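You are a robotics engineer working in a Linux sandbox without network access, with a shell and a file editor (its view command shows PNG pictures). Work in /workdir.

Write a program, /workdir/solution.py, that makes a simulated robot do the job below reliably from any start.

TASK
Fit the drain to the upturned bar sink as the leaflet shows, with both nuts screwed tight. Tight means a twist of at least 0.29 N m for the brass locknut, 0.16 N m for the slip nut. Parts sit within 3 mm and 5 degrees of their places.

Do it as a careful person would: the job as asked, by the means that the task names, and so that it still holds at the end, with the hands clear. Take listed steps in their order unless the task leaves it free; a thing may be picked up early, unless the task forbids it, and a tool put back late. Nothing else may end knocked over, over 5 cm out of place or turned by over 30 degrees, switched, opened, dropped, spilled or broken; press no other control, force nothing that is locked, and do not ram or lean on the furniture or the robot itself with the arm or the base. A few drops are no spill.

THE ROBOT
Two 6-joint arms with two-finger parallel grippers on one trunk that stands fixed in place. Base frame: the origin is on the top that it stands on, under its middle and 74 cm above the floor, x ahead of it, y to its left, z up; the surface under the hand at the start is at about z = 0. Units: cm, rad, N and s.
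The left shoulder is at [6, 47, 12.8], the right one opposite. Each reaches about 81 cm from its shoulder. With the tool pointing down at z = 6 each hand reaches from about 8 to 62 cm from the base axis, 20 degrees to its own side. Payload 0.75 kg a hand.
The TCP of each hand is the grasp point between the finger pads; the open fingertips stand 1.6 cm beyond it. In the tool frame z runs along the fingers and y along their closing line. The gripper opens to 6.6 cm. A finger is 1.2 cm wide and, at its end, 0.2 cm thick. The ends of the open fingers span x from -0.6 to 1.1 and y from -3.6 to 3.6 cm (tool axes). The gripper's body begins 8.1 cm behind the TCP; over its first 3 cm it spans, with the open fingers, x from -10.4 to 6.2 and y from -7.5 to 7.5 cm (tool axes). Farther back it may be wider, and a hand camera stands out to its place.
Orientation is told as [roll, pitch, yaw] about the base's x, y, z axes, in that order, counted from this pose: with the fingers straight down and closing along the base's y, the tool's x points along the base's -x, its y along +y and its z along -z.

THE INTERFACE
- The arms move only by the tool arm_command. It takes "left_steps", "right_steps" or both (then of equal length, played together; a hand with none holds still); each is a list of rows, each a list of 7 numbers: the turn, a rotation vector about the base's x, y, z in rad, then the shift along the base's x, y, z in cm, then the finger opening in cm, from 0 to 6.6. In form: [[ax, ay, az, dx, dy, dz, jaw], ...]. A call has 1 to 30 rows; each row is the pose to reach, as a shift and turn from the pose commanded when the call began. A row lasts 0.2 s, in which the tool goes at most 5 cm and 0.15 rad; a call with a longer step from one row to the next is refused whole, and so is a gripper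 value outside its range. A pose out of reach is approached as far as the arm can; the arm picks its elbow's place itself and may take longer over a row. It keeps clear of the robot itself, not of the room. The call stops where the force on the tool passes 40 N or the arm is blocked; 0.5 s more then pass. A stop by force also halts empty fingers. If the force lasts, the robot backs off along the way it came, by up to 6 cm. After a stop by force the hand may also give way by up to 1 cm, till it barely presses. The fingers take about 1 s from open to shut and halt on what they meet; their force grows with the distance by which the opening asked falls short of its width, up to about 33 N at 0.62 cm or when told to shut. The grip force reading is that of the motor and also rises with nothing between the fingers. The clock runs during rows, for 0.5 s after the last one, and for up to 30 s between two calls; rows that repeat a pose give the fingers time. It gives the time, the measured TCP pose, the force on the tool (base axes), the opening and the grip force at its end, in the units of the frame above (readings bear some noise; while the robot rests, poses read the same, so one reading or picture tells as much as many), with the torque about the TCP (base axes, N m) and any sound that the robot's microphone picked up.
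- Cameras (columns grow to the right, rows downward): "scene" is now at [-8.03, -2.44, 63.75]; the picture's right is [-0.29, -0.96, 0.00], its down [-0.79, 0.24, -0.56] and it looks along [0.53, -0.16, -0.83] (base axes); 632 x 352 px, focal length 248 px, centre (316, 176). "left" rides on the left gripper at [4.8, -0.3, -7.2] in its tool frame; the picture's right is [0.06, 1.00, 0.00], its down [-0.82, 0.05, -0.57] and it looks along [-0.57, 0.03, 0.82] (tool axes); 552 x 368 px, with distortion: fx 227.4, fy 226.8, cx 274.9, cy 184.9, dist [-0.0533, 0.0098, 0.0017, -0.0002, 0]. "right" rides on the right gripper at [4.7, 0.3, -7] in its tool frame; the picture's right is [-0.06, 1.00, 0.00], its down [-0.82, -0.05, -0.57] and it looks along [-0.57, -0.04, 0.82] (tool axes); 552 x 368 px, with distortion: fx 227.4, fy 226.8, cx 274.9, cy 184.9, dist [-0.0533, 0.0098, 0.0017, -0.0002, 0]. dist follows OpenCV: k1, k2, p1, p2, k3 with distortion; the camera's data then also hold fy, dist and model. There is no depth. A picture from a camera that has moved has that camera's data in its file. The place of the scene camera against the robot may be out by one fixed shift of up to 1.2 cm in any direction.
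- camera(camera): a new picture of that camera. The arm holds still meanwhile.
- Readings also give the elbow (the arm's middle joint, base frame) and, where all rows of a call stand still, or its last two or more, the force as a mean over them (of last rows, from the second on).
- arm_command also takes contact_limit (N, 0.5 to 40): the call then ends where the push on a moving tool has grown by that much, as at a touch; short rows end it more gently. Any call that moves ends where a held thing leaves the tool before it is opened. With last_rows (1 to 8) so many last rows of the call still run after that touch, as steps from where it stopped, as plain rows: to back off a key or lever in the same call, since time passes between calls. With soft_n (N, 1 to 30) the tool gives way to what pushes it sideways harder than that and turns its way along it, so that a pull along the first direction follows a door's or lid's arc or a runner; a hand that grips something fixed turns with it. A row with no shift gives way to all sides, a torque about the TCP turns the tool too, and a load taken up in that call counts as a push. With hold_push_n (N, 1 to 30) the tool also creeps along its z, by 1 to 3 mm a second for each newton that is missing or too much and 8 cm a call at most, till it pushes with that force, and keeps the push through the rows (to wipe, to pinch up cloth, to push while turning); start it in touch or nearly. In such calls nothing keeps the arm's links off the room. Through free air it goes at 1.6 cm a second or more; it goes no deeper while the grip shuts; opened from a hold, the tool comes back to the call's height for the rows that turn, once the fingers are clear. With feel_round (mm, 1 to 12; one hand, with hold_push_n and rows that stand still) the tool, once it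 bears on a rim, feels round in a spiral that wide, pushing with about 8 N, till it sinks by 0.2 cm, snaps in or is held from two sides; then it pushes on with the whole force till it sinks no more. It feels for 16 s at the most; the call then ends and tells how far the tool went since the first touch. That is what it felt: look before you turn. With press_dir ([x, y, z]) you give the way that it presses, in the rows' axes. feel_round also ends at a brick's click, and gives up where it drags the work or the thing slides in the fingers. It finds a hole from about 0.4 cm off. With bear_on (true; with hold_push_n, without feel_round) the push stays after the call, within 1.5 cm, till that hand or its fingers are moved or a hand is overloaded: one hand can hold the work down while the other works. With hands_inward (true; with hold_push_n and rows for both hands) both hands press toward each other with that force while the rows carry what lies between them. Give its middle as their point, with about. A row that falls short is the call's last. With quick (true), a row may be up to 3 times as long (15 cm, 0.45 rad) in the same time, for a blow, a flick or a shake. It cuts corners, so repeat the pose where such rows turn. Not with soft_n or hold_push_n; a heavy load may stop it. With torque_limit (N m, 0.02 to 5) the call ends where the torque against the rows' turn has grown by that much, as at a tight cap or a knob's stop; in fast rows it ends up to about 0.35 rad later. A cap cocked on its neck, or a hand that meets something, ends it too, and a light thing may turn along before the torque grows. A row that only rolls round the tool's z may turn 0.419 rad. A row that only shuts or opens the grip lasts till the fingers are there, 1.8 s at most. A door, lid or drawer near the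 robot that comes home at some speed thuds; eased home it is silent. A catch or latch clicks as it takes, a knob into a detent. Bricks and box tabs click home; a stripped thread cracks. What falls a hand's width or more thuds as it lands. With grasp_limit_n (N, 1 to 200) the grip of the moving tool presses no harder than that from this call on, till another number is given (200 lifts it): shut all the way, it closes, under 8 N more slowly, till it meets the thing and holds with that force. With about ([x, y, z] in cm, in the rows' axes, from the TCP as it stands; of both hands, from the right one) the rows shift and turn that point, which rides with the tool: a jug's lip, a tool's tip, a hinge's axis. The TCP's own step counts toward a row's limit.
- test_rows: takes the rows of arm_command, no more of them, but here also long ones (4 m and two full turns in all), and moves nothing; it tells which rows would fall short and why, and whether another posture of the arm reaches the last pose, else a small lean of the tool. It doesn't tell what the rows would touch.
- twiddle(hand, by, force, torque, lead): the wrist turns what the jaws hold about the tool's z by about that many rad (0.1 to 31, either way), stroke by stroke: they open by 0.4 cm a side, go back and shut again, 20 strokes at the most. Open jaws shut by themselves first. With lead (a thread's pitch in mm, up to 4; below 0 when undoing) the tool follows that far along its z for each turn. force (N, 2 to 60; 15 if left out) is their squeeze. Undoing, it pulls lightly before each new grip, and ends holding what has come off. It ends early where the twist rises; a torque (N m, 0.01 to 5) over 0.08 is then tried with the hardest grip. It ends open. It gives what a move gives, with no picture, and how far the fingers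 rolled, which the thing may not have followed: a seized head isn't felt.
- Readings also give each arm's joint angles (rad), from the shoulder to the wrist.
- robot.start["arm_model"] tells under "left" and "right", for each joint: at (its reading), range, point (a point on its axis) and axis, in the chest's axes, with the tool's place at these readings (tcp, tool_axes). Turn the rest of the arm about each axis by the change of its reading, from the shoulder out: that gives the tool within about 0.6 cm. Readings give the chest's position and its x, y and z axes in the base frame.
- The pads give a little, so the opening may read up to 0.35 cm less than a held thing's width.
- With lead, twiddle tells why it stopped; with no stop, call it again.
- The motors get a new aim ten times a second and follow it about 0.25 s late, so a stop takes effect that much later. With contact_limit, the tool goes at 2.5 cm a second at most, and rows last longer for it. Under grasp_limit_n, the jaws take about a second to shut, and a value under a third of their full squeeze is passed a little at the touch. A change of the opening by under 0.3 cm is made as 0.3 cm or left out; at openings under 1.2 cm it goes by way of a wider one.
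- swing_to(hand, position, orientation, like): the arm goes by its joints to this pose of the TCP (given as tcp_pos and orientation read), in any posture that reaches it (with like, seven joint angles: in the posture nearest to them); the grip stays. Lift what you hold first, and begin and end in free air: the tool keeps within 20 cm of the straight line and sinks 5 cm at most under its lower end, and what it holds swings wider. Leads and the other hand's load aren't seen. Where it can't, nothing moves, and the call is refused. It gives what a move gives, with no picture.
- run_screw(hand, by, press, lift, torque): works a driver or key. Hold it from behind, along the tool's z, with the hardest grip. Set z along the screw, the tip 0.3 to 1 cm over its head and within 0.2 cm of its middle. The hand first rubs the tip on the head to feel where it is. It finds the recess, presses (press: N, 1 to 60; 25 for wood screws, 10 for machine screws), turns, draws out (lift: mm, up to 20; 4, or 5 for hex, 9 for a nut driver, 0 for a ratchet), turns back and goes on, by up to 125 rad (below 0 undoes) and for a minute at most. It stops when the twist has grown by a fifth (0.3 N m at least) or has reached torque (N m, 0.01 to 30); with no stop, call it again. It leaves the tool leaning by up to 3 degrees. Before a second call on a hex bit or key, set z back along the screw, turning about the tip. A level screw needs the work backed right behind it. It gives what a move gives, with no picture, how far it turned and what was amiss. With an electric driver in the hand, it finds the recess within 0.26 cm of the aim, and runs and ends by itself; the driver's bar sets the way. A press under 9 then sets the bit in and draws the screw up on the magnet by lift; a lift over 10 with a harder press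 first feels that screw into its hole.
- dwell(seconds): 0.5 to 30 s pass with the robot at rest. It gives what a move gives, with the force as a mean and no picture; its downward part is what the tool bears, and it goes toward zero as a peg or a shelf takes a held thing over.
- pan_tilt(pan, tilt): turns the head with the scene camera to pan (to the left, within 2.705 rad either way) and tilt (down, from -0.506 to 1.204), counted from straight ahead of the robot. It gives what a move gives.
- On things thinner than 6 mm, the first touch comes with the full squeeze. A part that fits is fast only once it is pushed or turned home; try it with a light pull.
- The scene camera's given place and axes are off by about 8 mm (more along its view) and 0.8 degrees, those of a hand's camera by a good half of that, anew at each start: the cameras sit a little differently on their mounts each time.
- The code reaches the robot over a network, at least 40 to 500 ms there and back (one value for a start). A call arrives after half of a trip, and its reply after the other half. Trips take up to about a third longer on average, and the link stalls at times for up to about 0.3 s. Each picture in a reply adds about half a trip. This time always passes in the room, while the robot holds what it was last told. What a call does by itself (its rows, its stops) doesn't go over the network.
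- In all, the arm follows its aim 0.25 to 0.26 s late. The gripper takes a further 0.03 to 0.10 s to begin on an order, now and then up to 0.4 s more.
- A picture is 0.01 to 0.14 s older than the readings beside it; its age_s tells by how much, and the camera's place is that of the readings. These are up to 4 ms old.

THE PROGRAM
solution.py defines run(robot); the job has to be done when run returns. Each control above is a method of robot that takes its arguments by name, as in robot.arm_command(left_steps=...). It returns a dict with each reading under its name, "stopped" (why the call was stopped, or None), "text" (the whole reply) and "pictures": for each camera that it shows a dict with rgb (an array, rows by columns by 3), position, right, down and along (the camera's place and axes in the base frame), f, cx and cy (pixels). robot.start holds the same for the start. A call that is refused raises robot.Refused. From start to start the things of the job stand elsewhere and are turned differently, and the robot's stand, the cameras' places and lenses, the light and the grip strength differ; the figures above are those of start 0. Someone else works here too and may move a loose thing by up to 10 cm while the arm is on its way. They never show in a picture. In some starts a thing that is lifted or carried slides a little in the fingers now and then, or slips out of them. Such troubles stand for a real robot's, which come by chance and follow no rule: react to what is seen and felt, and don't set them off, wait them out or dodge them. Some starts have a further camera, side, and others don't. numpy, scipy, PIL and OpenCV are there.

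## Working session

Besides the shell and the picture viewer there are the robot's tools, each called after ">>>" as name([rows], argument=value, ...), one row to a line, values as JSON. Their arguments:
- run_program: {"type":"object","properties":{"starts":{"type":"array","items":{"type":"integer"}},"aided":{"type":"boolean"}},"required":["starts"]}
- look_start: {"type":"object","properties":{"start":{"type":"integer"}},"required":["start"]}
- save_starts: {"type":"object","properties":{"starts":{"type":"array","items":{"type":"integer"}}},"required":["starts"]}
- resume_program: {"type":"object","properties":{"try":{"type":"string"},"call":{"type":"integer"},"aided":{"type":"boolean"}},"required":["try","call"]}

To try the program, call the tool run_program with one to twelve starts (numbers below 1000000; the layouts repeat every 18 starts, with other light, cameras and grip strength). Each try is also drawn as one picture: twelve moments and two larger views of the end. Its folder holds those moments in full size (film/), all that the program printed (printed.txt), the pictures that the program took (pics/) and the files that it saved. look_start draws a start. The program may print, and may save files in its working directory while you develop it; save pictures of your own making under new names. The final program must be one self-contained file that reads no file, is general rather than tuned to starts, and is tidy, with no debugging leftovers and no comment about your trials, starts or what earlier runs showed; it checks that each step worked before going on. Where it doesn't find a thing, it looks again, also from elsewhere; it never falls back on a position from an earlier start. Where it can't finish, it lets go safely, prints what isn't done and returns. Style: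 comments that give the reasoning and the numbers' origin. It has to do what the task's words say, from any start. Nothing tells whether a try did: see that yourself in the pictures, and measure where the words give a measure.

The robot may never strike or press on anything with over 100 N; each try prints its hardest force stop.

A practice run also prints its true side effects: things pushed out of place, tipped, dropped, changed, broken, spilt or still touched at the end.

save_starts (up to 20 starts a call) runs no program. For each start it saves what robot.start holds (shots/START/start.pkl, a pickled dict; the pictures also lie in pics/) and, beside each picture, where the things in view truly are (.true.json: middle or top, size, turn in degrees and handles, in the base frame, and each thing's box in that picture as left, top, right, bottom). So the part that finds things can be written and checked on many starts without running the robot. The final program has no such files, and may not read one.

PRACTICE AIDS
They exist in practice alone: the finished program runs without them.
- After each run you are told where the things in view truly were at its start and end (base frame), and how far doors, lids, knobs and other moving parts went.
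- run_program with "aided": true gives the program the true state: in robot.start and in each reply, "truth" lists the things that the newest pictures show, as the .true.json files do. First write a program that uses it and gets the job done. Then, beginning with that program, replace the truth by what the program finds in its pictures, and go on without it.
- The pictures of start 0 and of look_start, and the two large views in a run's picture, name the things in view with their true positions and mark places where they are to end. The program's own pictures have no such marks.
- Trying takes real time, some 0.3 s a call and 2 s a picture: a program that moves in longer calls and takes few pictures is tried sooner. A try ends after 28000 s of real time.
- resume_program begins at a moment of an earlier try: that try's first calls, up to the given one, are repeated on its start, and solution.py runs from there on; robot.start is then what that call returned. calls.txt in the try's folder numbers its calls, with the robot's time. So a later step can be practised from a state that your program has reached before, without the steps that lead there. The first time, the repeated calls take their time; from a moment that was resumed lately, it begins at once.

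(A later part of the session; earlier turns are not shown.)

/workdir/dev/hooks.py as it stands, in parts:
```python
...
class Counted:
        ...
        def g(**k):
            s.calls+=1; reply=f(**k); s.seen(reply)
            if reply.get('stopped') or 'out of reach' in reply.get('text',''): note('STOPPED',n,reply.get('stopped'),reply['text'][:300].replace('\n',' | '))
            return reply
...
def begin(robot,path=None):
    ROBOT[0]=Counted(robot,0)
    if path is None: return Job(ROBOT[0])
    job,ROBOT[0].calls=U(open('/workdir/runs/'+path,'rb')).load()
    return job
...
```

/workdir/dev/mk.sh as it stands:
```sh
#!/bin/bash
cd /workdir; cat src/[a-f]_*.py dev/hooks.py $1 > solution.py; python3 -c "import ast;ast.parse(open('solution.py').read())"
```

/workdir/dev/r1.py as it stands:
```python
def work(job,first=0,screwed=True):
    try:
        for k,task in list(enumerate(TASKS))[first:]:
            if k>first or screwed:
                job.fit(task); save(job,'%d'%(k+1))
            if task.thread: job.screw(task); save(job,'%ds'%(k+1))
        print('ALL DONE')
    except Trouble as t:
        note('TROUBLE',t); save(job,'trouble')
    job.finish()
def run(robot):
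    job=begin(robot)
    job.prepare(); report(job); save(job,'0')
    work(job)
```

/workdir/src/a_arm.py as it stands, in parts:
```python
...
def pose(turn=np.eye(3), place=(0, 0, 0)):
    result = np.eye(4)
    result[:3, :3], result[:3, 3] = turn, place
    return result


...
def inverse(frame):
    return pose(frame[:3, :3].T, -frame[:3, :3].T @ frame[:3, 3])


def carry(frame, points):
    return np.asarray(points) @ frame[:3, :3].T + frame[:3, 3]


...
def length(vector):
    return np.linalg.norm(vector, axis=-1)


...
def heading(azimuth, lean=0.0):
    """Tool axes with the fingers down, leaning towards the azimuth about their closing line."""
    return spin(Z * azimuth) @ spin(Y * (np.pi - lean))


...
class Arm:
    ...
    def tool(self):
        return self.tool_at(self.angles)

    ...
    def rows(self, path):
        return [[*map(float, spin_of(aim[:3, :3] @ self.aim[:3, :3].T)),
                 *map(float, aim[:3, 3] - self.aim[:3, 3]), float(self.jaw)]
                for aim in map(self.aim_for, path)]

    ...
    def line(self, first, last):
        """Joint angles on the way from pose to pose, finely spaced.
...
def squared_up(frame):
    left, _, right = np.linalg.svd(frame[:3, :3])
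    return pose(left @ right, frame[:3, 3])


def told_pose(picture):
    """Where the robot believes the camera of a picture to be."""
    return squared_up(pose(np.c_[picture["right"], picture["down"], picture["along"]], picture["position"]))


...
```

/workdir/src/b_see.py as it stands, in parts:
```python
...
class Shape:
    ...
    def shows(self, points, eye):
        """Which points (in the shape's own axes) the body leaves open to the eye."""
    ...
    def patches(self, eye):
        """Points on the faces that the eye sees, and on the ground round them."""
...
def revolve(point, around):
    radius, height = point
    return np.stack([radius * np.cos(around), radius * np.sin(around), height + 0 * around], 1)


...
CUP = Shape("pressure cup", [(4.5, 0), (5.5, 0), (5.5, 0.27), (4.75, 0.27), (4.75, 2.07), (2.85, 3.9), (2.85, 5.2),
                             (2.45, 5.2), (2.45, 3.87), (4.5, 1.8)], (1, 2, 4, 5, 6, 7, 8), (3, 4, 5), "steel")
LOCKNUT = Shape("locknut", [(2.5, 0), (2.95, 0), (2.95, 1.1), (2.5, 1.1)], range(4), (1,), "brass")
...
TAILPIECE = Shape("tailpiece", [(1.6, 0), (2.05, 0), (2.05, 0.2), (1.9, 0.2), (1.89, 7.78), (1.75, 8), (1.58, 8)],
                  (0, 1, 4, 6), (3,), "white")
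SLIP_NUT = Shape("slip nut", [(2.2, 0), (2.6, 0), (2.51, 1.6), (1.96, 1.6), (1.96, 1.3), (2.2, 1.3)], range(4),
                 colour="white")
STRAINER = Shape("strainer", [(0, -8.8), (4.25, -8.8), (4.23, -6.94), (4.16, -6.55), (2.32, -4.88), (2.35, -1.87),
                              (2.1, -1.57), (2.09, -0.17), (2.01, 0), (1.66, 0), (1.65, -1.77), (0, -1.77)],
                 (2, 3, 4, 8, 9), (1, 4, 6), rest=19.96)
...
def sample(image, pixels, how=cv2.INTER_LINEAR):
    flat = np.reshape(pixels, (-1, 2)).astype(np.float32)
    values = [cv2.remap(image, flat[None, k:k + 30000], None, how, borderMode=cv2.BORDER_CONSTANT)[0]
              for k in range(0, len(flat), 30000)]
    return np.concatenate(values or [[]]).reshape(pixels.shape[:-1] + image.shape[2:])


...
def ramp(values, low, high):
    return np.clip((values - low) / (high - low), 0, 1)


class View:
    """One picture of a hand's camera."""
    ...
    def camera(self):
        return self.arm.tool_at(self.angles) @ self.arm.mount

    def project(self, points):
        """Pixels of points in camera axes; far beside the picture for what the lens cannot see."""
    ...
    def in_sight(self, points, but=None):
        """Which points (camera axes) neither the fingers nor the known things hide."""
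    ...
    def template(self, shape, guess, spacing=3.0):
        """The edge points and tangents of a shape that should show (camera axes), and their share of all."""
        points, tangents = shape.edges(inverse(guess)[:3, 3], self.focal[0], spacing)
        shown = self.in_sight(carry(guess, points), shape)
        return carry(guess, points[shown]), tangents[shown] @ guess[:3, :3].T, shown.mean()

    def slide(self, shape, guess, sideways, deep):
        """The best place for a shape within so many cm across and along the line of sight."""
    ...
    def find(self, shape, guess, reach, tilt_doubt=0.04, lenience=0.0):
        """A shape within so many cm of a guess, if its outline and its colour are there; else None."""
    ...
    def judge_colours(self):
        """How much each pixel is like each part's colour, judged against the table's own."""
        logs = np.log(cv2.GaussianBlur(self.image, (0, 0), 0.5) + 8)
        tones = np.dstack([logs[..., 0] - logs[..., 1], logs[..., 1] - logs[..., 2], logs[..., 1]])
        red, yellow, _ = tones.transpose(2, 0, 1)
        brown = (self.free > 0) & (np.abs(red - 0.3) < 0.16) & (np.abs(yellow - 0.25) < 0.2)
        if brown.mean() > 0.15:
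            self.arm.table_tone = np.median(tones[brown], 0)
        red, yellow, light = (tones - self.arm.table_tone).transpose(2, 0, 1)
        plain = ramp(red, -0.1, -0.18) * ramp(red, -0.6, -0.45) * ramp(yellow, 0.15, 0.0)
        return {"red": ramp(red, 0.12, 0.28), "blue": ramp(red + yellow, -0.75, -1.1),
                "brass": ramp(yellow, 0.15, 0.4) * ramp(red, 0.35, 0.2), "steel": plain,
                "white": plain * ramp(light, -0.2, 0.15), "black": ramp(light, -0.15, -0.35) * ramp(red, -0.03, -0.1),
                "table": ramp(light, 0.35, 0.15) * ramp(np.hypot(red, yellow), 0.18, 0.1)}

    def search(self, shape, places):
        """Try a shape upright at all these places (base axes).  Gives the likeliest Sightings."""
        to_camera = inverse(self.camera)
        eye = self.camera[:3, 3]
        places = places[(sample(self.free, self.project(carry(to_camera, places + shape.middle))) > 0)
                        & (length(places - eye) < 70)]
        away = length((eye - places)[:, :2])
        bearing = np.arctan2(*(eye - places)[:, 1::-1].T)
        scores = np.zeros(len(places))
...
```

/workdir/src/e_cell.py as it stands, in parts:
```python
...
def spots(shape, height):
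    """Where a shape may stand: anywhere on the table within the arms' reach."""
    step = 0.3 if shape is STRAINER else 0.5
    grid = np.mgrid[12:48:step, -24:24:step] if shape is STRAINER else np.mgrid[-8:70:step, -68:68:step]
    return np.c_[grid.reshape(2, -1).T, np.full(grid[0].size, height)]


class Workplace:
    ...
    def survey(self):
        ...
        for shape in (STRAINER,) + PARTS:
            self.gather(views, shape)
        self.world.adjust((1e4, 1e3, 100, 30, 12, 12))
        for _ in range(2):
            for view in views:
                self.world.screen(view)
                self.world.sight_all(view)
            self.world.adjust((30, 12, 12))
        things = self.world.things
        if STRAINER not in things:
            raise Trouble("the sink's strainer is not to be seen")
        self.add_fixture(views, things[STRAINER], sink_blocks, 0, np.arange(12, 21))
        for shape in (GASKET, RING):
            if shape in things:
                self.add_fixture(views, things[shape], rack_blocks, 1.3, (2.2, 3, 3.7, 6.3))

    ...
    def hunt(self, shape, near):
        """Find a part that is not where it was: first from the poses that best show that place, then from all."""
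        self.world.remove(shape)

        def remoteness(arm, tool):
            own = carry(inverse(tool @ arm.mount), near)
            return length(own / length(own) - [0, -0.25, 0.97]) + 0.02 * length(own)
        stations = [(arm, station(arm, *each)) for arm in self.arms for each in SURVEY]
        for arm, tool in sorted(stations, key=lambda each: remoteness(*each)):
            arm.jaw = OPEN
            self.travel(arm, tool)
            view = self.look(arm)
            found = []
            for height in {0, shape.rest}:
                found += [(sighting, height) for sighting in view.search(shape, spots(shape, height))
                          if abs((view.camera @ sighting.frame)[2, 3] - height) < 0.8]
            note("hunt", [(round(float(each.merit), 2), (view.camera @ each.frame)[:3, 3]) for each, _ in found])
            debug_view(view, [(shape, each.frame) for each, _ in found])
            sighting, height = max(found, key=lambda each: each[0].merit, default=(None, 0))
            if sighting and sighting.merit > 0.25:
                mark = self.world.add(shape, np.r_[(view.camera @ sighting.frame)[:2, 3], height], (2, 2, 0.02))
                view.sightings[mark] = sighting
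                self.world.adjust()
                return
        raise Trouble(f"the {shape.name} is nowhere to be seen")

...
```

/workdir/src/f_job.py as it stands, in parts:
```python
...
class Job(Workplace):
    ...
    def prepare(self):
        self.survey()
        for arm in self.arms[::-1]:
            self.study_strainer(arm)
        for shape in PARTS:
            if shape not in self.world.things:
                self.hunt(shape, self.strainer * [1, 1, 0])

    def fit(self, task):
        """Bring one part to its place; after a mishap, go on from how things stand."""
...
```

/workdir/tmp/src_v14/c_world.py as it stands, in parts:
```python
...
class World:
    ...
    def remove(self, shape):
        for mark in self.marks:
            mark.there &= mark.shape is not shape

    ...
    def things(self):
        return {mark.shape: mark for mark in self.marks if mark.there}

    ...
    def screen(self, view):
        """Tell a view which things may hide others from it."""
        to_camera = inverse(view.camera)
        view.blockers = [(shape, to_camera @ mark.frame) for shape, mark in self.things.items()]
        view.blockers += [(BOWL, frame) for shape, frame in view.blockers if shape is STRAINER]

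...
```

View /workdir/tmp/m.png

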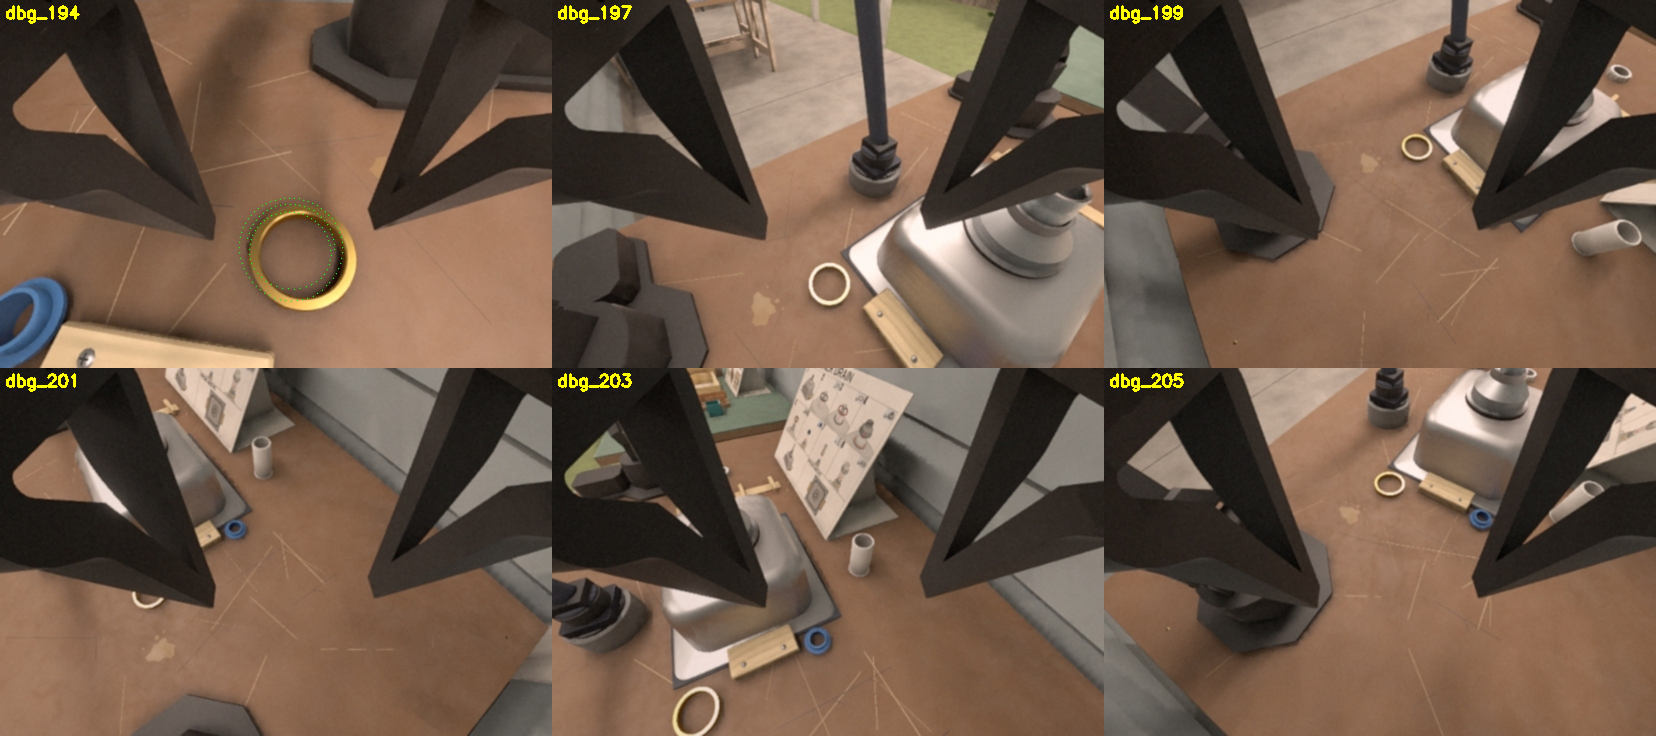

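```bash
cd /workdir; sed -n '/CHECKPOINT 2/,/c167/p' runs/016_start20/printed.txt | cut -c1-220; grep -n -B3 -A12 "MISHAP" runs/016_start3[59]/printed.txt runs/016_start26/printed.txt | cut -c1-200; cat dev/t17.py; sed -n 225,245p runs/016_start20/calls.txt | cut -c1-200; cat runs/016_start20/pics/230_right.json
```

```text
  [c131 376s] CHECKPOINT 2
  [c131 376s] plan pressure cup [ 19.533 -35.862  -0.01 ] right 0.321 0.2 2.793
  [c145 411s] grip pressure cup [0.125 0.088 0.007] [0.173 0.114 0.005] 5.62 19.6
      truth c146 pressure cup [19.6, -37.4, 2.6] 0
  [c146 415s] STOPPED arm_command stopped in row 5 (right hand): the held thing left the tool; the commanded pose is now the measured one t: 273.5 | left_tcp_pos: [31.74, 42.98, 33.92] | left_orientation: [0.049, -0.122,
Going at it again: the pressure cup slipped out of the fingers.
  [c147 416s] MISHAP the pressure cup slipped out of the fingers
  [c150 423s] aim right [  3.335   5.384 -12.23   -0.424  -1.742   3.188] [10.92   6.714 -8.636 -0.068  1.451  8.499] [-2.629 -2.741  0.73   1.396  0.063 -2.693]
  [c152 427s] hunt [(0.48, array([ 19.506, -37.279,  -0.738]))]
  [c152 427s] plan pressure cup [ 19.812 -37.414  -0.002] right 0.501 0.3 2.793
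  [c163 452s] grip pressure cup [-0.098 -0.017  0.03 ] [-0.036  0.003  0.071] 5.62 19.9
      truth c164 pressure cup [20.6, -37.9, 6.6] 1
  [c165 458s] held [ 0.151  0.009  0.    -0.    -0.001] 0.915
      truth c166 pressure cup [30.2, -2.7, 25.1] 1
  [c167 470s] held [ 0.027  0.001 -0.001 -0.     0.001] 0.901
runs/016_start39/printed.txt-219-      truth c359 slip nut [24.7, 58.9, 0.8] 0
runs/016_start39/printed.txt-220-      truth c360 slip nut [24.4, 59.8, 0.8] 0
runs/016_start39/printed.txt-221-Going at it again: the slip nut is not where it was.
runs/016_start39/printed.txt:222:  [c360 1092s] MISHAP the slip nut is not where it was
runs/016_start39/printed.txt-223-  [c362 1100s] hunt [(0.04, array([47.534, 33.651,  0.78 ]))]
runs/016_start39/printed.txt-224-  [c365 1112s] hunt []
runs/016_start39/printed.txt-225-  [c367 1121s] hunt [(0.5, array([23.398, 60.278, -0.538]))]
runs/016_start39/printed.txt-226-  [c367 1122s] plan slip nut [23.389 59.981 -0.   ] left 0.657 0.1 -0.0
runs/016_start39/printed.txt-227-  [c375 1141s] grip slip nut [ 0.047 -0.008  0.008] [ 0.028 -0.091 -0.106] 5.16 12.3
runs/016_start39/printed.txt-228-      truth c376 slip nut [23.5, 59.5, 5.4] 1
runs/016_start39/printed.txt-229-  [c377 1147s] held [ 0.022 -0.018 -0.122 -0.001 -0.001] 0.916
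runs/016_start39/printed.txt-230-      truth c378 slip nut [36.5, 13.2, 31.7] 1
runs/016_start39/printed.txt-231-      truth c379 slip nut [36.8, 12.9, 30.6] 1
runs/016_start39/printed.txt-232-  [c380 1169s] held [ 0.01  -0.003 -0.001  0.003  0.001] 0.908
runs/016_start39/printed.txt-233-  [c380 1169s] axis [31.708 10.088 20.329] [31.709 10.09  20.286] True
runs/016_start39/printed.txt-234-      truth c381 slip nut [32.4, 10.0, 30.5] 1
import sys; sys.argv=['x']; __name__='m'
exec(open('/workdir/dev/t16.py').read())
a=arms[1]; S=np.array([27.4,0,19.96]); g=np.mgrid[-2:56:3,-56:-4:3]; pts=np.c_[g.reshape(2,-1).T,np.full(g[0].size,0.5)]
ok=(distance(pts*[1,1,0],OWN_BLOCKS+sink_blocks(S,0))>2); 
def worth(arm,st):
    v=V[arm]; s=seen(arm,st,pts,S)&seen(arm,st,pts+[2,2,0],S)&seen(arm,st,pts-[2,2,0],S)&seen(arm,st,pts+[2,-2,0],S)&seen(arm,st,pts-[2,-2,0],S)
    return s*np.clip((62-length(pts-v.camera[:3,3]))/22,0,1)
base=sum(worth(b,st) for b in arms for st in SURVEY[:7])
C=[]
for x in (14,20,26,32,38):
  for y in (20,26,32,38,44):
    for z in (27,31):
      for az in (-3.0,-2.6,-2.2,-1.9,-1.5,-1.0,0.6,1.2,1.8,2.3):
        for lean in (-0.15,0.05,0.25):
            st=(x,y,z,az,lean); t=station(a,*st); q=a.angles_for(t)
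            if a.ease(t)>0.25 and abs(q[5])<2.6 and carry(t,hand_points(6.6))[:,1].min()>-55: C.append((st,worth(a,st)))
print(len(C))
for k in range(3):
    C.sort(key=lambda c:(np.exp(-1.2*(base+c[1]))*ok).sum())
    for st,w in C[:4]: print(st,(np.exp(-1.2*(base+w))*ok).sum(),a.ease(station(a,*st)),a.angles_for(station(a,*st)))
    base=base+C[0][1]
    for x,row,o in zip(g[0][::-1,0],base.reshape(g[0].shape)[::-1,::-1],ok.reshape(g[0].shape)[::-1,::-1]): print('%3d '%x+''.join('%2d'%min(round(k*2),19) if m else '  ' for k,m in zip(row,o)))
225 427.9 s arm_command
226 428.1 s camera
227 430.7 s arm_command
228 430.9 s camera
229 435.6 s arm_command
230 435.8 s camera
231 440.1 s arm_command
232 440.3 s camera
233 444.0 s arm_command
234 444.2 s camera
235 449.5 s arm_command
236 449.7 s camera
237 452.2 s arm_command
238 452.4 s camera
239 456.0 s arm_command
240 456.1 s camera
241 459.9 s arm_command
{"position": [21.41, -24.35, 35.59], "right": [-0.609, -0.7931, 0.0112], "down": [-0.6312, 0.493, 0.5987], "along": [-0.4803, 0.3575, -0.8008], "f": 227.4, "cx": 274.9, "cy": 184.9, "fy": 226.8, "dist": [-0.0533, 0.0098, 0.0017, -0.0002, 0], "model": "radial", "age_s": 0.126}
```

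```bash
cd /workdir; cat > dev/ld.py <<'EOF'
import pickle,sys,time,glob,json
for f in sorted(glob.glob('/workdir/src/[a-f]_*.py'))+['/workdir/dev/hooks.py']: exec(compile(open(f).read(),f,'exec'))
class Rb: pass
r=Rb(); r.start=pickle.load(open('/workdir/shots/0/start.pkl','rb')); r.Refused=Exception
def load(path): return begin(r,path)
def offline_view(job,base,opening=6.6):
    pic=json.load(open(base+'.json')); pic['rgb']=cv2.imread(base+'.png')[:,:,::-1]
    arm=job.arms[base.endswith('right')]; tool=told_pose(pic)@inverse(squared_up(np.mean(arm.told_mounts,0)))
    arm.reply=dict(arm.reply); arm.reply[arm.side+'_tcp_pos']=tool[:3,3]; arm.reply[arm.side+'_opening']=opening
    arm.reply[arm.side+'_orientation']=Rotation.from_matrix(tool[:3,:3]@heading(0).T).as_euler('xyz')
    v=View(arm,pic); v.prepare(); job.world.screen(v); return v
def pics(run,first=0): return [f[:-4] for f in sorted(glob.glob(f'/workdir/runs/{run}/pics/*.png')) if int(f.split('/')[-1][:3])>=first and 'scene' not in f]
EOF
cat > dev/t21.py <<'EOF'
exec(open('/workdir/dev/ld.py').read())
job=load('016_start20/ck_trouble.pkl'); P=np.array([12.2,-19.3,0])
for b in pics('016_start20',226)[:12]:
    v=offline_view(job,b); g=inverse(v.camera)@pose(place=P)
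    body=carry(g,LOCKNUT.patches(inverse(g)[:3,3])[0]); px=v.project(body); ok=v.in_sight(body)
    s=v.find(LOCKNUT,g,1.0); t0=time.time(); f=v.search(LOCKNUT,spots(LOCKNUT,0))
    print(b[-9:],'vis %.2f'%ok.mean(),'dist %.0f'%length(g[:3,3]),'col %.2f'%sample(v.colours['brass'],px).mean(),sample(v.image,px).mean(0),s and (round(s.quality,2),(v.camera@s.frame)[:3,3]),[(round(e.merit,2),(v.camera@e.frame)[:3,3]) for e in f],'%.1f'%(time.time()-t0))
EOF
python3 dev/t21.py
```

```text
226_right vis 0.75 dist 15 col 0.10 [118.254  86.069  59.422] None [(np.float64(0.48), array([ 16.278, -22.229,   0.077]))] 0.2
230_right vis 1.00 dist 37 col 0.06 [163.602 138.985 112.294] None [] 0.1
232_right vis 1.00 dist 47 col 0.18 [146.987 118.857  83.928] None [] 0.1
234_right vis 0.17 dist 45 col 0.04 [76.205 62.259 49.244] None [] 0.1
236_right vis 0.79 dist 41 col 0.20 [136.621 113.673  88.142] (np.float64(0.67), array([ 11.745, -18.962,  -0.567])) [] 0.1
238_right vis 1.00 dist 47 col 0.27 [157.478 128.001  94.847] None [] 0.1
/242_left vis 0.50 dist 55 col 0.12 [89.543 83.527 69.122] (np.float64(0.67), array([ 11.66 , -20.265,  -0.85 ])) [] 0.1
245_right vis 0.00 dist 46 col 0.00 [0. 0. 0.] None [] 0.1
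247_right vis 0.00 dist 42 col 0.00 [0. 0. 0.] None [] 0.1
249_right vis 0.00 dist 40 col 0.00 [0. 0. 0.] None [] 0.1
252_right vis 0.00 dist 44 col 0.00 [0. 0. 0.] None [] 0.1
/255_left vis 0.00 dist 57 col 0.00 [28.81  25.917 21.705] None [] 0.1
```

```bash
cd /workdir; cat > dev/t22.py <<'EOF'
exec(open('/workdir/dev/ld.py').read())
job=load('016_start20/ck_trouble.pkl'); P=np.array([12.2,-19.3,0]); rows=[]
for b in pics('016_start20',230)[:5]:
    v=offline_view(job,b); g=inverse(v.camera)@pose(place=P)
    c=v.project(g[:3,3]).astype(int); x0,y0=max(c[0]-35,0),max(c[1]-35,0)
    im=cv2.resize(v.image[y0:y0+70,x0:x0+70,::-1].astype(np.uint8),(420,420),interpolation=cv2.INTER_CUBIC)
    for u in v.project(v.template(LOCKNUT,g,3)[0]): cv2.circle(im,tuple(((u-[x0,y0]+.5)*6).astype(int)),1,(0,255,0),-1)
    m=cv2.resize((np.dstack([v.colours['brass'],v.colours['table'],v.colours['white']])[y0:y0+70,x0:x0+70]*255).astype(np.uint8),(420,420),interpolation=cv2.INTER_NEAREST)
    rows.append(np.vstack([im,m]))
    g2,sc=v.slide(LOCKNUT,g,1,1); s=v.fit(LOCKNUT,g2); print(sc,s and (s.quality,(v.camera@s.frame)[:3,3]),v.arm.table_tone)
cv2.imwrite('tmp/m.png',np.hstack(rows))
EOF
python3 dev/t22.py
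```

```text
0.9837510129672857 (np.float64(0.9027777777777778), array([ 11.888, -19.13 ,   0.266])) [0.275 0.253 4.683]
0.920504900782694 (np.float64(0.6607142857142857), array([ 11.6  , -18.699,  -0.514])) [0.336 0.283 4.546]
0.9467929078428563 None [0.342 0.29  4.493]
0.9030081756083558 (np.float64(0.6730769230769231), array([ 11.745, -18.962,  -0.567])) [0.334 0.289 4.454]
0.8637642611974643 (np.float64(0.5576923076923077), array([ 11.529, -18.361,  -0.811])) [0.339 0.287 4.532]
```

View /workdir/tmp/m.png

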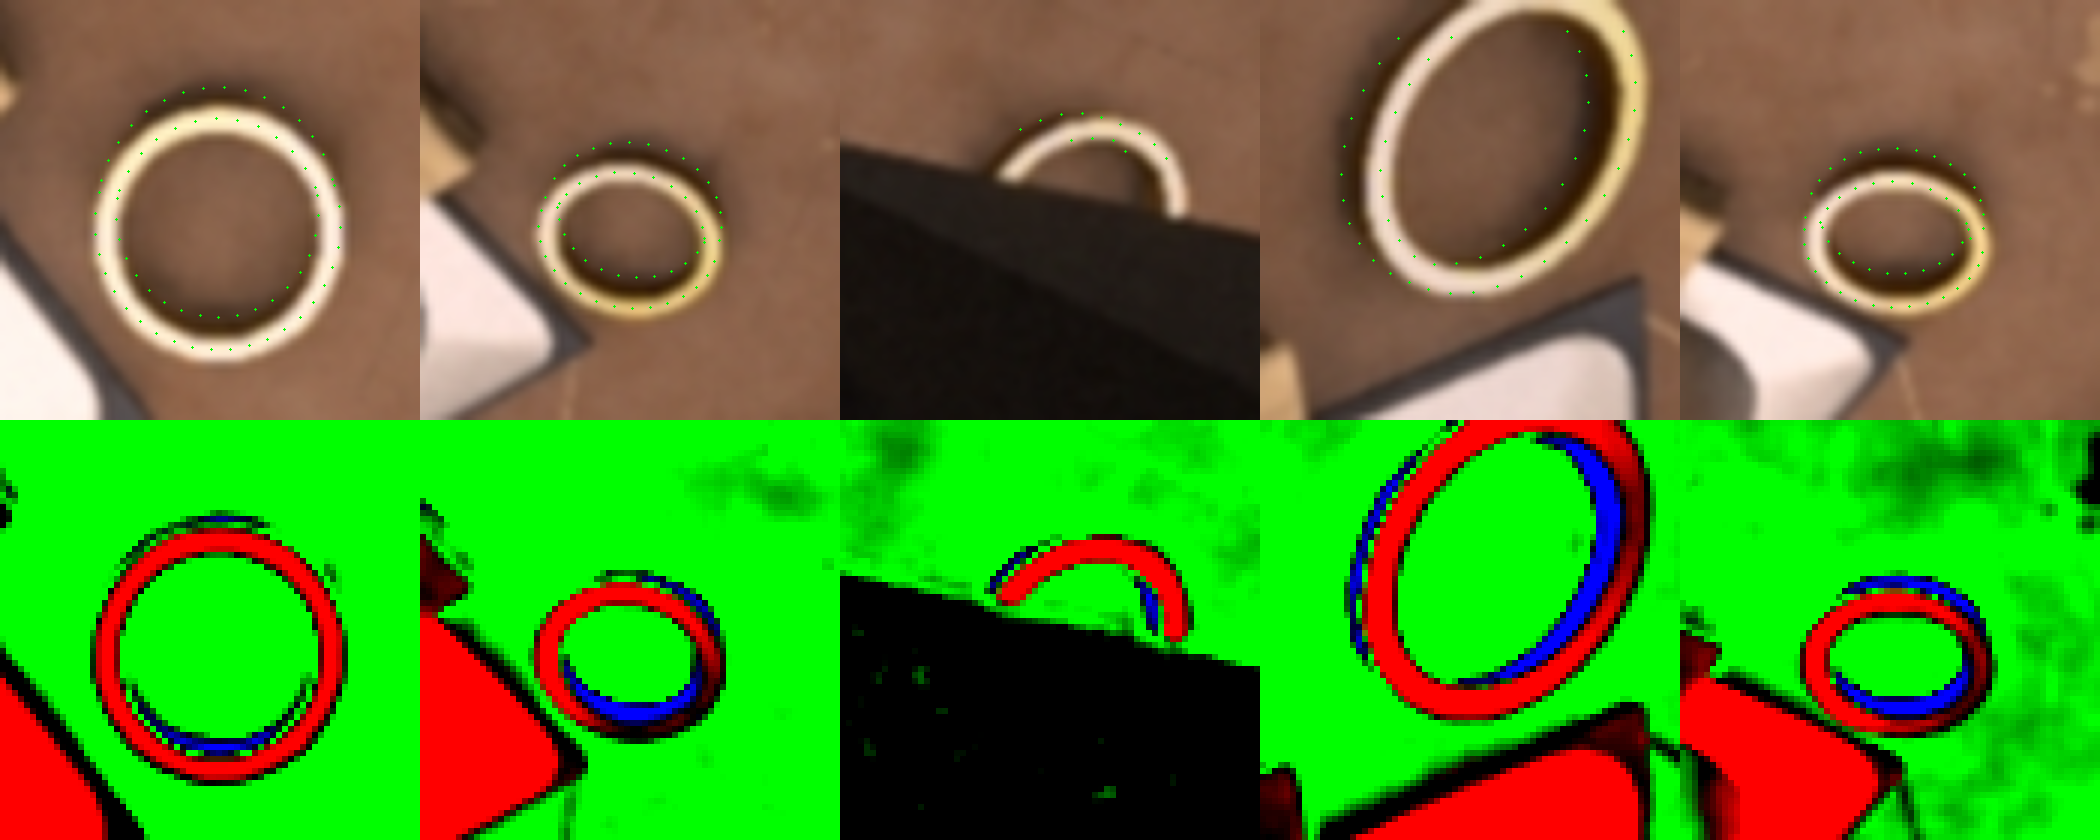

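```bash
cd /workdir; ls -d runs/*/ck_0.pkl; cat > dev/t23.py <<'EOF'
exec(open('/workdir/dev/ld.py').read())
out={}
for ck in sorted(glob.glob('runs/01[3-9]*/ck_0.pkl')):
    run=ck.split('/')[1]
    try: job=load(run+'/ck_0.pkl')
    except Exception as e: print(run,e); continue
    n=len(job.world.views)
    for b in [p for p in pics(run,1)][:n]:
        v=offline_view(job,b)
        logs=np.log(cv2.GaussianBlur(v.image,(0,0),0.5)+8); tones=np.dstack([logs[...,0]-logs[...,1],logs[...,1]-logs[...,2],logs[...,1]])-v.arm.table_tone
        for sh in (LOCKNUT,SLIP_NUT,CUP,TAILPIECE):
            m=job.world.things[sh]; g=inverse(v.camera)@m.frame
            if g[2,3]<5 or length(g[:3,3])>60: continue
            s=v.fit(sh,v.slide(sh,g,0.4,0.4)[0])
            if not s or s.share<0.8: continue
            pts=revolve({LOCKNUT:(2.72,1.1),SLIP_NUT:(2.25,1.6),CUP:(3.8,3.0),TAILPIECE:(1.9,4)}[sh],np.arange(24)*np.pi/12)
            pts=pts[sh.shows(pts,inverse(s.frame)[:3,3])]; pts=carry(s.frame,pts); pts=pts[v.in_sight(pts,sh)]
            if len(pts): out.setdefault((sh.name,run),[]).append(sample(tones.astype(np.float32),v.project(pts)))
pickle.dump(out,open('tmp/cols.pkl','wb'))
im=np.full((700,1400,3),255,np.uint8)
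for (n,run),L in sorted(out.items()):
    A=np.vstack(L); print('%-14s %s %2d'%(n,run,len(L)),*[np.percentile(A[:,k],[10,50,90]).round(2) for k in range(3)])
    c={'locknut':(0,150,255),'slip nut':(255,0,0),'pressure cup':(0,160,0),'tailpiece':(200,0,200)}[n]
    for r_,y,l in A:
        cv2.circle(im,(int(350+y*400),int(500-l*350)),1,c,-1); cv2.circle(im,(int(1050+y*400),int(350-r_*700)),1,c,-1)
for x in (350,1050): cv2.line(im,(x,0),(x,700),(0,0,0))
cv2.line(im,(0,500),(700,500),(0,0,0)); cv2.line(im,(700,350),(1400,350),(0,0,0))
cv2.imwrite('tmp/m.png',im)
EOF
python3 dev/t23.py
```

```text
runs/010_start6/ck_0.pkl
runs/015_start10/ck_0.pkl
runs/015_start21/ck_0.pkl
runs/016_start20/ck_0.pkl
runs/016_start26/ck_0.pkl
runs/016_start35/ck_0.pkl
runs/016_start39/ck_0.pkl
locknut        015_start10  5 [-0.06 -0.03 -0.01] [0.24 0.31 0.41] [-0.18 -0.09  0.2 ]
locknut        015_start21  3 [-0.19 -0.11 -0.03] [-0.12  0.24  0.34] [-0.17  0.62  0.73]
locknut        016_start20  3 [-0.23 -0.19 -0.03] [-0.17 -0.12  0.44] [-0.2   0.7   0.82]
locknut        016_start26  4 [-0.19 -0.15 -0.  ] [-0.2   0.02  0.31] [-0.31  0.45  0.64]
locknut        016_start35  7 [-0.21 -0.06 -0.01] [-0.04  0.27  0.35] [-0.27  0.3   0.69]
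locknut        016_start39  3 [-0.21 -0.18 -0.14] [-0.19 -0.17  0.23] [0.5  0.58 0.65]
pressure cup   015_start10  4 [-0.27 -0.24 -0.17] [-0.24 -0.22 -0.15] [-0.17  0.07  0.79]
pressure cup   015_start21  4 [-0.28 -0.24 -0.17] [-0.24 -0.22 -0.15] [-0.18  0.02  0.73]
pressure cup   016_start20  7 [-0.26 -0.23 -0.16] [-0.24 -0.2  -0.16] [-0.32 -0.09  0.66]
pressure cup   016_start26  5 [-0.26 -0.21 -0.15] [-0.23 -0.2  -0.15] [-0.23 -0.03  0.43]
pressure cup   016_start35  4 [-0.26 -0.22 -0.17] [-0.24 -0.21 -0.15] [-0.2   0.    0.61]
pressure cup   016_start39  7 [-0.27 -0.24 -0.15] [-0.25 -0.22 -0.15] [-0.2   0.02  0.71]
slip nut       015_start10  5 [-0.22 -0.2  -0.16] [-0.21 -0.19 -0.16] [0.37 0.68 0.77]
slip nut       015_start21  3 [-0.22 -0.21 -0.2 ] [-0.21 -0.19 -0.18] [0.27 0.78 0.84]
slip nut       016_start20  9 [-0.22 -0.22 -0.07] [-0.2  -0.19 -0.08] [0.13 0.83 0.9 ]
slip nut       016_start26  4 [-0.22 -0.2  -0.2 ] [-0.25 -0.24 -0.21] [0.53 0.55 0.75]
slip nut       016_start35  7 [-0.23 -0.22 -0.18] [-0.25 -0.22 -0.19] [0.42 0.68 0.76]
slip nut       016_start39  6 [-0.23 -0.22 -0.2 ] [-0.24 -0.22 -0.2 ] [0.49 0.71 0.81]
tailpiece      015_start10  3 [-0.22 -0.2  -0.16] [-0.19 -0.18 -0.14] [0.32 0.63 0.79]
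tailpiece      015_start21  8 [-0.21 -0.18 -0.12] [-0.18 -0.15 -0.09] [0.01 0.48 0.74]
tailpiece      016_start20 12 [-0.2  -0.18 -0.13] [-0.18 -0.15 -0.11] [-0.05  0.36  0.61]
tailpiece      016_start26  8 [-0.21 -0.18 -0.14] [-0.2  -0.17 -0.11] [0.04 0.43 0.65]
tailpiece      016_start35  3 [-0.23 -0.21 -0.16] [-0.21 -0.18 -0.14] [0.26 0.62 0.74]
tailpiece      016_start39  8 [-0.21 -0.18 -0.13] [-0.19 -0.16 -0.1 ] [-0.01  0.46  0.73]
```

View /workdir/tmp/m.png

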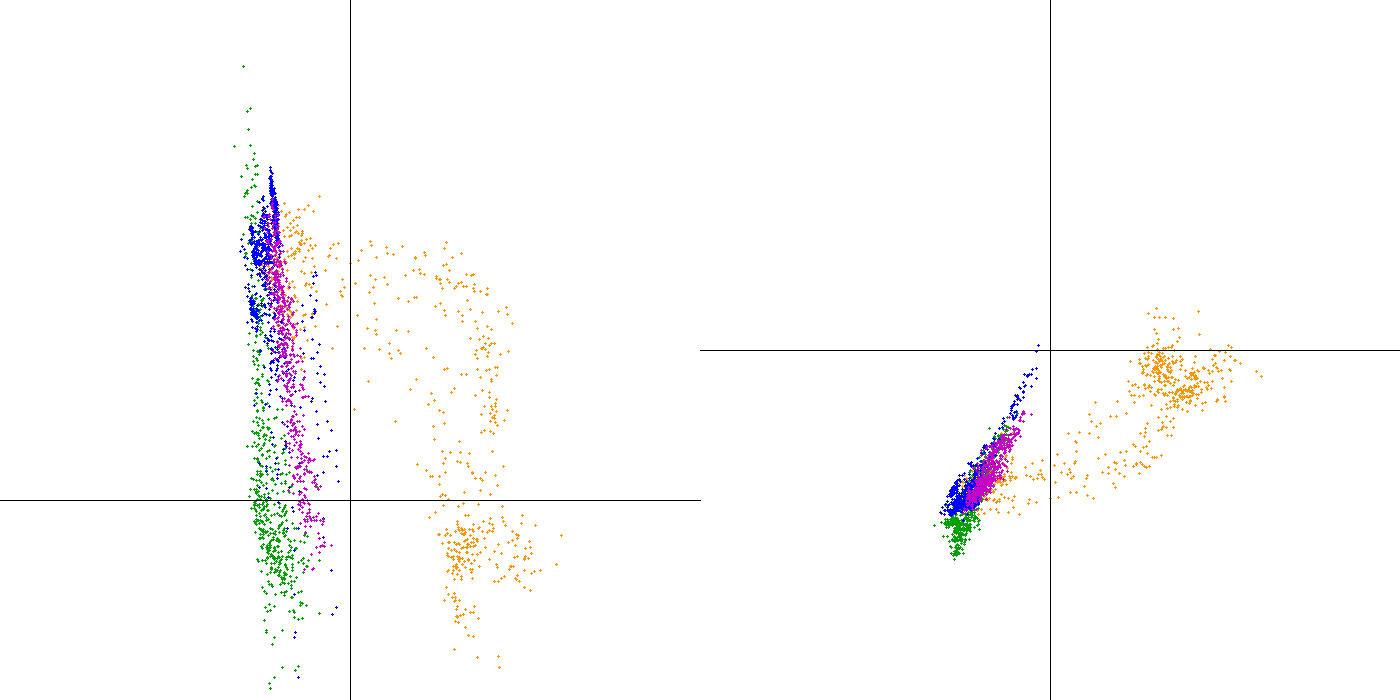

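```bash
cd /workdir; python3 - <<'EOF'
p='src/b_see.py'; s=open(p).read()
old=s[s.index('        return {"red": ramp(red, 0.12, 0.28)'):s.index('    def search(self')]
new='''        # Polished brass turns nearly white where it mirrors a lamp.
        brass = np.maximum(ramp(yellow, 0.15, 0.4) * ramp(red, 0.35, 0.2), 0.7 * ramp(light, 0.3, 0.5) * ramp(yellow, -0.25, -0.15))
        return {"red": ramp(red, 0.12, 0.28), "blue": ramp(red + yellow, -0.75, -1.1), "brass": brass, "steel": plain,
                "white": plain * ramp(light, -0.2, 0.15), "black": ramp(light, -0.15, -0.35) * ramp(red, -0.03, -0.1),
                "table": ramp(light, 0.35, 0.15) * ramp(np.hypot(red, yellow), 0.18, 0.1)}

'''
s=s.replace(old,new); open(p,'w').write(s)
EOF
python3 dev/t21.py; grep -h "gather" runs/016_*/printed.txt | cut -c1-200
cat > dev/t24.py <<'EOF'
exec(open('/workdir/dev/ld.py').read())
for run in sys.argv[1:]:
    job=load(run+'/ck_0.pkl'); truth={sh:m.place for sh,m in job.world.things.items()}
    for a in job.arms: a.error[:18]=0
    job.world.marks=[]
    views=[offline_view(job,b) for b in pics(run,1)[:20]]
    print(run)
    for sh in (LOCKNUT,SLIP_NUT,TAILPIECE,CUP):
        found=[(v,s,(v.camera@s.frame)[:3,3]) for v in views for s in v.search(sh,spots(sh,sh.rest))]
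        def score(p): return sum({v:s.merit**2 for v,s,at in sorted(found,key=lambda e:e[1].merit) if length((at-p)[:2])<5 and s.merit>0.07}.values())
        others=sorted([(round(score(at),2),at.round(0).tolist()) for _,_,at in found if length((at-truth[sh])[:2])>8],reverse=True)[:2]
        print('   %-12s true %.2f'%(sh.name,score(truth[sh])),[(float(a),b) for a,b in others],[round(float(at[2]),1) for _,s,at in found if length((at-truth[sh])[:2])<5 and s.merit>0.15])
EOF
python3 dev/t24.py 016_start20 016_start26 016_start35 016_start39
```

```text
226_right vis 0.75 dist 15 col 0.12 [118.254  86.069  59.422] None [(np.float64(0.49), array([ 16.278, -22.229,   0.077]))] 0.1
230_right vis 1.00 dist 37 col 0.39 [163.602 138.985 112.294] (np.float64(0.9), array([ 11.888, -19.13 ,   0.266])) [(np.float64(0.45), array([ 11.886, -19.129,   0.256]))] 0.1
232_right vis 1.00 dist 47 col 0.48 [146.987 118.857  83.928] (np.float64(0.66), array([ 11.6  , -18.699,  -0.514])) [(np.float64(0.29), array([ 11.569, -18.663,  -0.561]))] 0.1
234_right vis 0.17 dist 45 col 0.17 [76.205 62.259 49.244] None [] 0.1
236_right vis 0.79 dist 41 col 0.52 [136.621 113.673  88.142] (np.float64(0.67), array([ 11.745, -18.962,  -0.567])) [(np.float64(0.2), array([ 11.532, -18.79 ,  -1.028])), (np.float64(0.03), array([33.419, 21.684,  2.085]))] 0.1
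238_right vis 1.00 dist 47 col 0.63 [157.478 128.001  94.847] None [(np.float64(0.27), array([ 11.635, -18.563,  -0.573]))] 0.1
/242_left vis 0.50 dist 55 col 0.12 [89.543 83.527 69.122] (np.float64(0.67), array([ 11.66 , -20.265,  -0.85 ])) [] 0.1
245_right vis 0.00 dist 46 col 0.00 [0. 0. 0.] None [] 0.1
247_right vis 0.00 dist 42 col 0.00 [0. 0. 0.] None [] 0.1
249_right vis 0.00 dist 40 col 0.00 [0. 0. 0.] None [] 0.1
252_right vis 0.00 dist 44 col 0.00 [0. 0. 0.] None [] 0.1
/255_left vis 0.00 dist 57 col 0.00 [28.81  25.917 21.705] None [] 0.1
  [c48 94s] gather strainer [0.08, 0.08, 0.21, 0.31]
  [c48 97s] gather rubber gasket [0.15, 0.29, 0.54, 0.61, 0.66]
  [c48 101s] gather friction ring [0.12, 0.33, 0.38, 0.59, 0.63, 0.83, 0.86, 0.89]
  [c48 109s] gather pressure cup [0.51, 0.51, 0.68]
  [c48 112s] gather locknut [0.27]
  [c48 115s] gather sealing washer [0.26, 0.48, 0.57, 0.59]
  [c48 120s] gather tailpiece [0.38, 0.71, 0.59, 0.49, 0.5, 0.56, 0.61]
  [c48 125s] gather slip nut [0.34, 0.58, 0.64, 0.67, 0.7, 0.74]
  [c48 76s] gather strainer [0.12, 0.13, 0.14, 0.16, 0.21, 0.22, 0.26, 0.27]
  [c48 78s] gather rubber gasket [0.12, 0.45, 0.67, 0.68]
  [c48 79s] gather friction ring [0.15, 0.19, 0.36, 0.48, 0.78, 0.8, 0.84, 0.84]
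  [c48 87s] gather pressure cup [0.44, 0.57, 0.59, 0.61]
  [c48 90s] gather locknut [0.18, 0.34]
  [c48 94s] gather sealing washer [0.76, 0.25, 0.32, 0.4, 0.44]
  [c48 99s] gather tailpiece [0.52]
  [c48 104s] gather slip nut [0.46, 0.63, 0.7, 0.71, 0.74]
  [c48 82s] gather strainer [0.17, 0.11, 0.14, 0.15, 0.38, 0.42]
  [c48 86s] gather rubber gasket [0.25, 0.36, 0.46, 0.49, 0.5, 0.55, 0.63]
  [c48 90s] gather friction ring [0.56, 0.72, 0.73, 0.78, 0.79, 0.79, 0.89]
  [c48 99s] gather pressure cup [0.43, 0.57, 0.61, 0.67]
  [c48 103s] gather locknut [0.42, 0.43, 0.62, 0.65]
  [c48 107s] gather sealing washer [0.28, 0.34, 0.42, 0.5]
  [c48 113s] gather tailpiece [0.74, 0.76, 0.76, 0.78]
  [c48 119s] gather slip nut [0.23, 0.35, 0.56, 0.68, 0.68, 0.81]
  [c48 89s] gather strainer [0.16, 0.17, 0.19, 0.24, 0.26, 0.41]
  [c48 94s] gather rubber gasket [0.55, 0.59, 0.64, 0.69]
  [c48 98s] gather friction ring [0.41, 0.44, 0.47, 0.49, 0.68, 0.75, 0.83]
  [c48 108s] gather pressure cup [0.36, 0.37, 0.5, 0.53, 0.59, 0.63]
  [c48 112s] gather locknut [0.09, 0.19, 0.25]
  [c48 115s] gather sealing washer [0.53, 0.22, 0.26, 0.31, 0.32]
  [c48 119s] gather tailpiece [0.38, 0.79, 0.7, 0.56]
  [c48 124s] gather slip nut [0.58, 0.62, 0.71, 0.74, 0.74]
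016_start20
   locknut      true 0.38 [(0.03, [24.0, 42.0, -6.0]), (0.0, [35.0, 21.0, 1.0])] [0.3, -1.3, -1.4]
   slip nut     true 2.29 [(0.2, [22.0, -24.0, 3.0]), (0.2, [20.0, -26.0, 2.0])] [-0.0, -0.2, -0.4, -0.8, 0.2, -2.7]
   tailpiece    true 2.43 [(0.07, [45.0, 3.0, -3.0]), (0.07, [44.0, 4.0, -2.0])] [-0.6, 0.5, -0.2, -0.0, -0.5, -0.3, -1.0, -0.6, -0.1, -0.5]
   pressure cup true 0.93 [(0.09, [1.0, 1.0, 2.0]), (0.08, [2.0, -0.0, -0.0])] [-0.2, -0.5, -0.1]
016_start26
   locknut      true 0.39 [(0.0, [31.0, 15.0, 3.0])] [1.8, -0.9, -0.4, -3.2, 0.1]
   slip nut     true 1.94 [(0.07, [45.0, -17.0, -3.0]), (0.07, [42.0, -17.0, -5.0])] [-0.0, 0.2, -0.9, 0.2, 0.0]
   tailpiece    true 0.58 [(0.06, [49.0, -1.0, 3.0]), (0.05, [48.0, 2.0, -0.0])] [2.5, 0.2, -0.5]
   pressure cup true 1.30 [(0.14, [1.0, -6.0, 2.0]), (0.13, [-0.0, -2.0, -0.0])] [-1.3, -0.2, -0.9, -0.4]
016_start35
   locknut      true 1.77 [(0.0, [36.0, 16.0, 4.0]), (0.0, [35.0, 17.0, 3.0])] [0.1, 0.0, 0.1, 0.3, 0.1]
   slip nut     true 2.11 [(0.1, [48.0, -52.0, -3.0]), (0.1, [45.0, -55.0, -3.0])] [0.7, 0.3, 0.7, 0.5, 0.2, -0.9]
   tailpiece    true 2.40 [(0.08, [47.0, 0.0, 0.0]), (0.08, [46.0, 0.0, 4.0])] [0.5, 0.6, 0.3, 0.2]
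   pressure cup true 1.40 [(0.14, [0.0, 0.0, 2.0]), (0.14, [-1.0, -0.0, 3.0])] [0.0, -0.2, -0.1, -0.0]
016_start39
   locknut      true 0.30 [(0.0, [29.0, -3.0, -2.0]), (0.0, [29.0, -4.0, -3.0])] [0.2, -0.1, -0.4]
   slip nut     true 2.28 [(0.15, [37.0, -8.0, -3.0]), (0.15, [36.0, -8.0, -2.0])] [-1.2, -0.9, -1.7, -0.8, -1.5]
   tailpiece    true 1.90 [(0.03, [27.0, 11.0, 3.0]), (0.03, [20.0, 2.0, -3.0])] [2.0, 1.7, 2.6, 1.8, 2.8, 2.6, 0.6, 1.2]
   pressure cup true 1.55 [(0.11, [2.0, 0.0, 2.0]), (0.11, [1.0, -2.0, 1.0])] [3.2, 3.3, 0.2, 0.2, 0.2, 0.3, 0.6]
```

```bash
cd /workdir; python3 - <<'EOF'
p='src/e_cell.py'; s=open(p).read()
s=s.replace("""                found += [(sighting, height) for sighting in view.search(shape, spots(shape, height))
                          if abs((view.camera @ sighting.frame)[2, 3] - height) < 0.8]
""","""                found += [(sighting, height) for sighting in view.search(shape, spots(shape, height))
                          if abs((view.camera @ sighting.frame)[2, 3] - height) < (0.8 if shape.rest else 1.8)]
""")
s=s.replace("""        things = self.world.things
        if STRAINER not in things:""","""        for shape, mark in self.world.things.items():
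            if not any(mark in view.sightings for view in views):
                self.world.remove(shape)
        things = self.world.things
        if STRAINER not in things:""")
open(p,'w').write(s)
EOF
dev/mk.sh dev/r1.py
```

```text
(no output)
```

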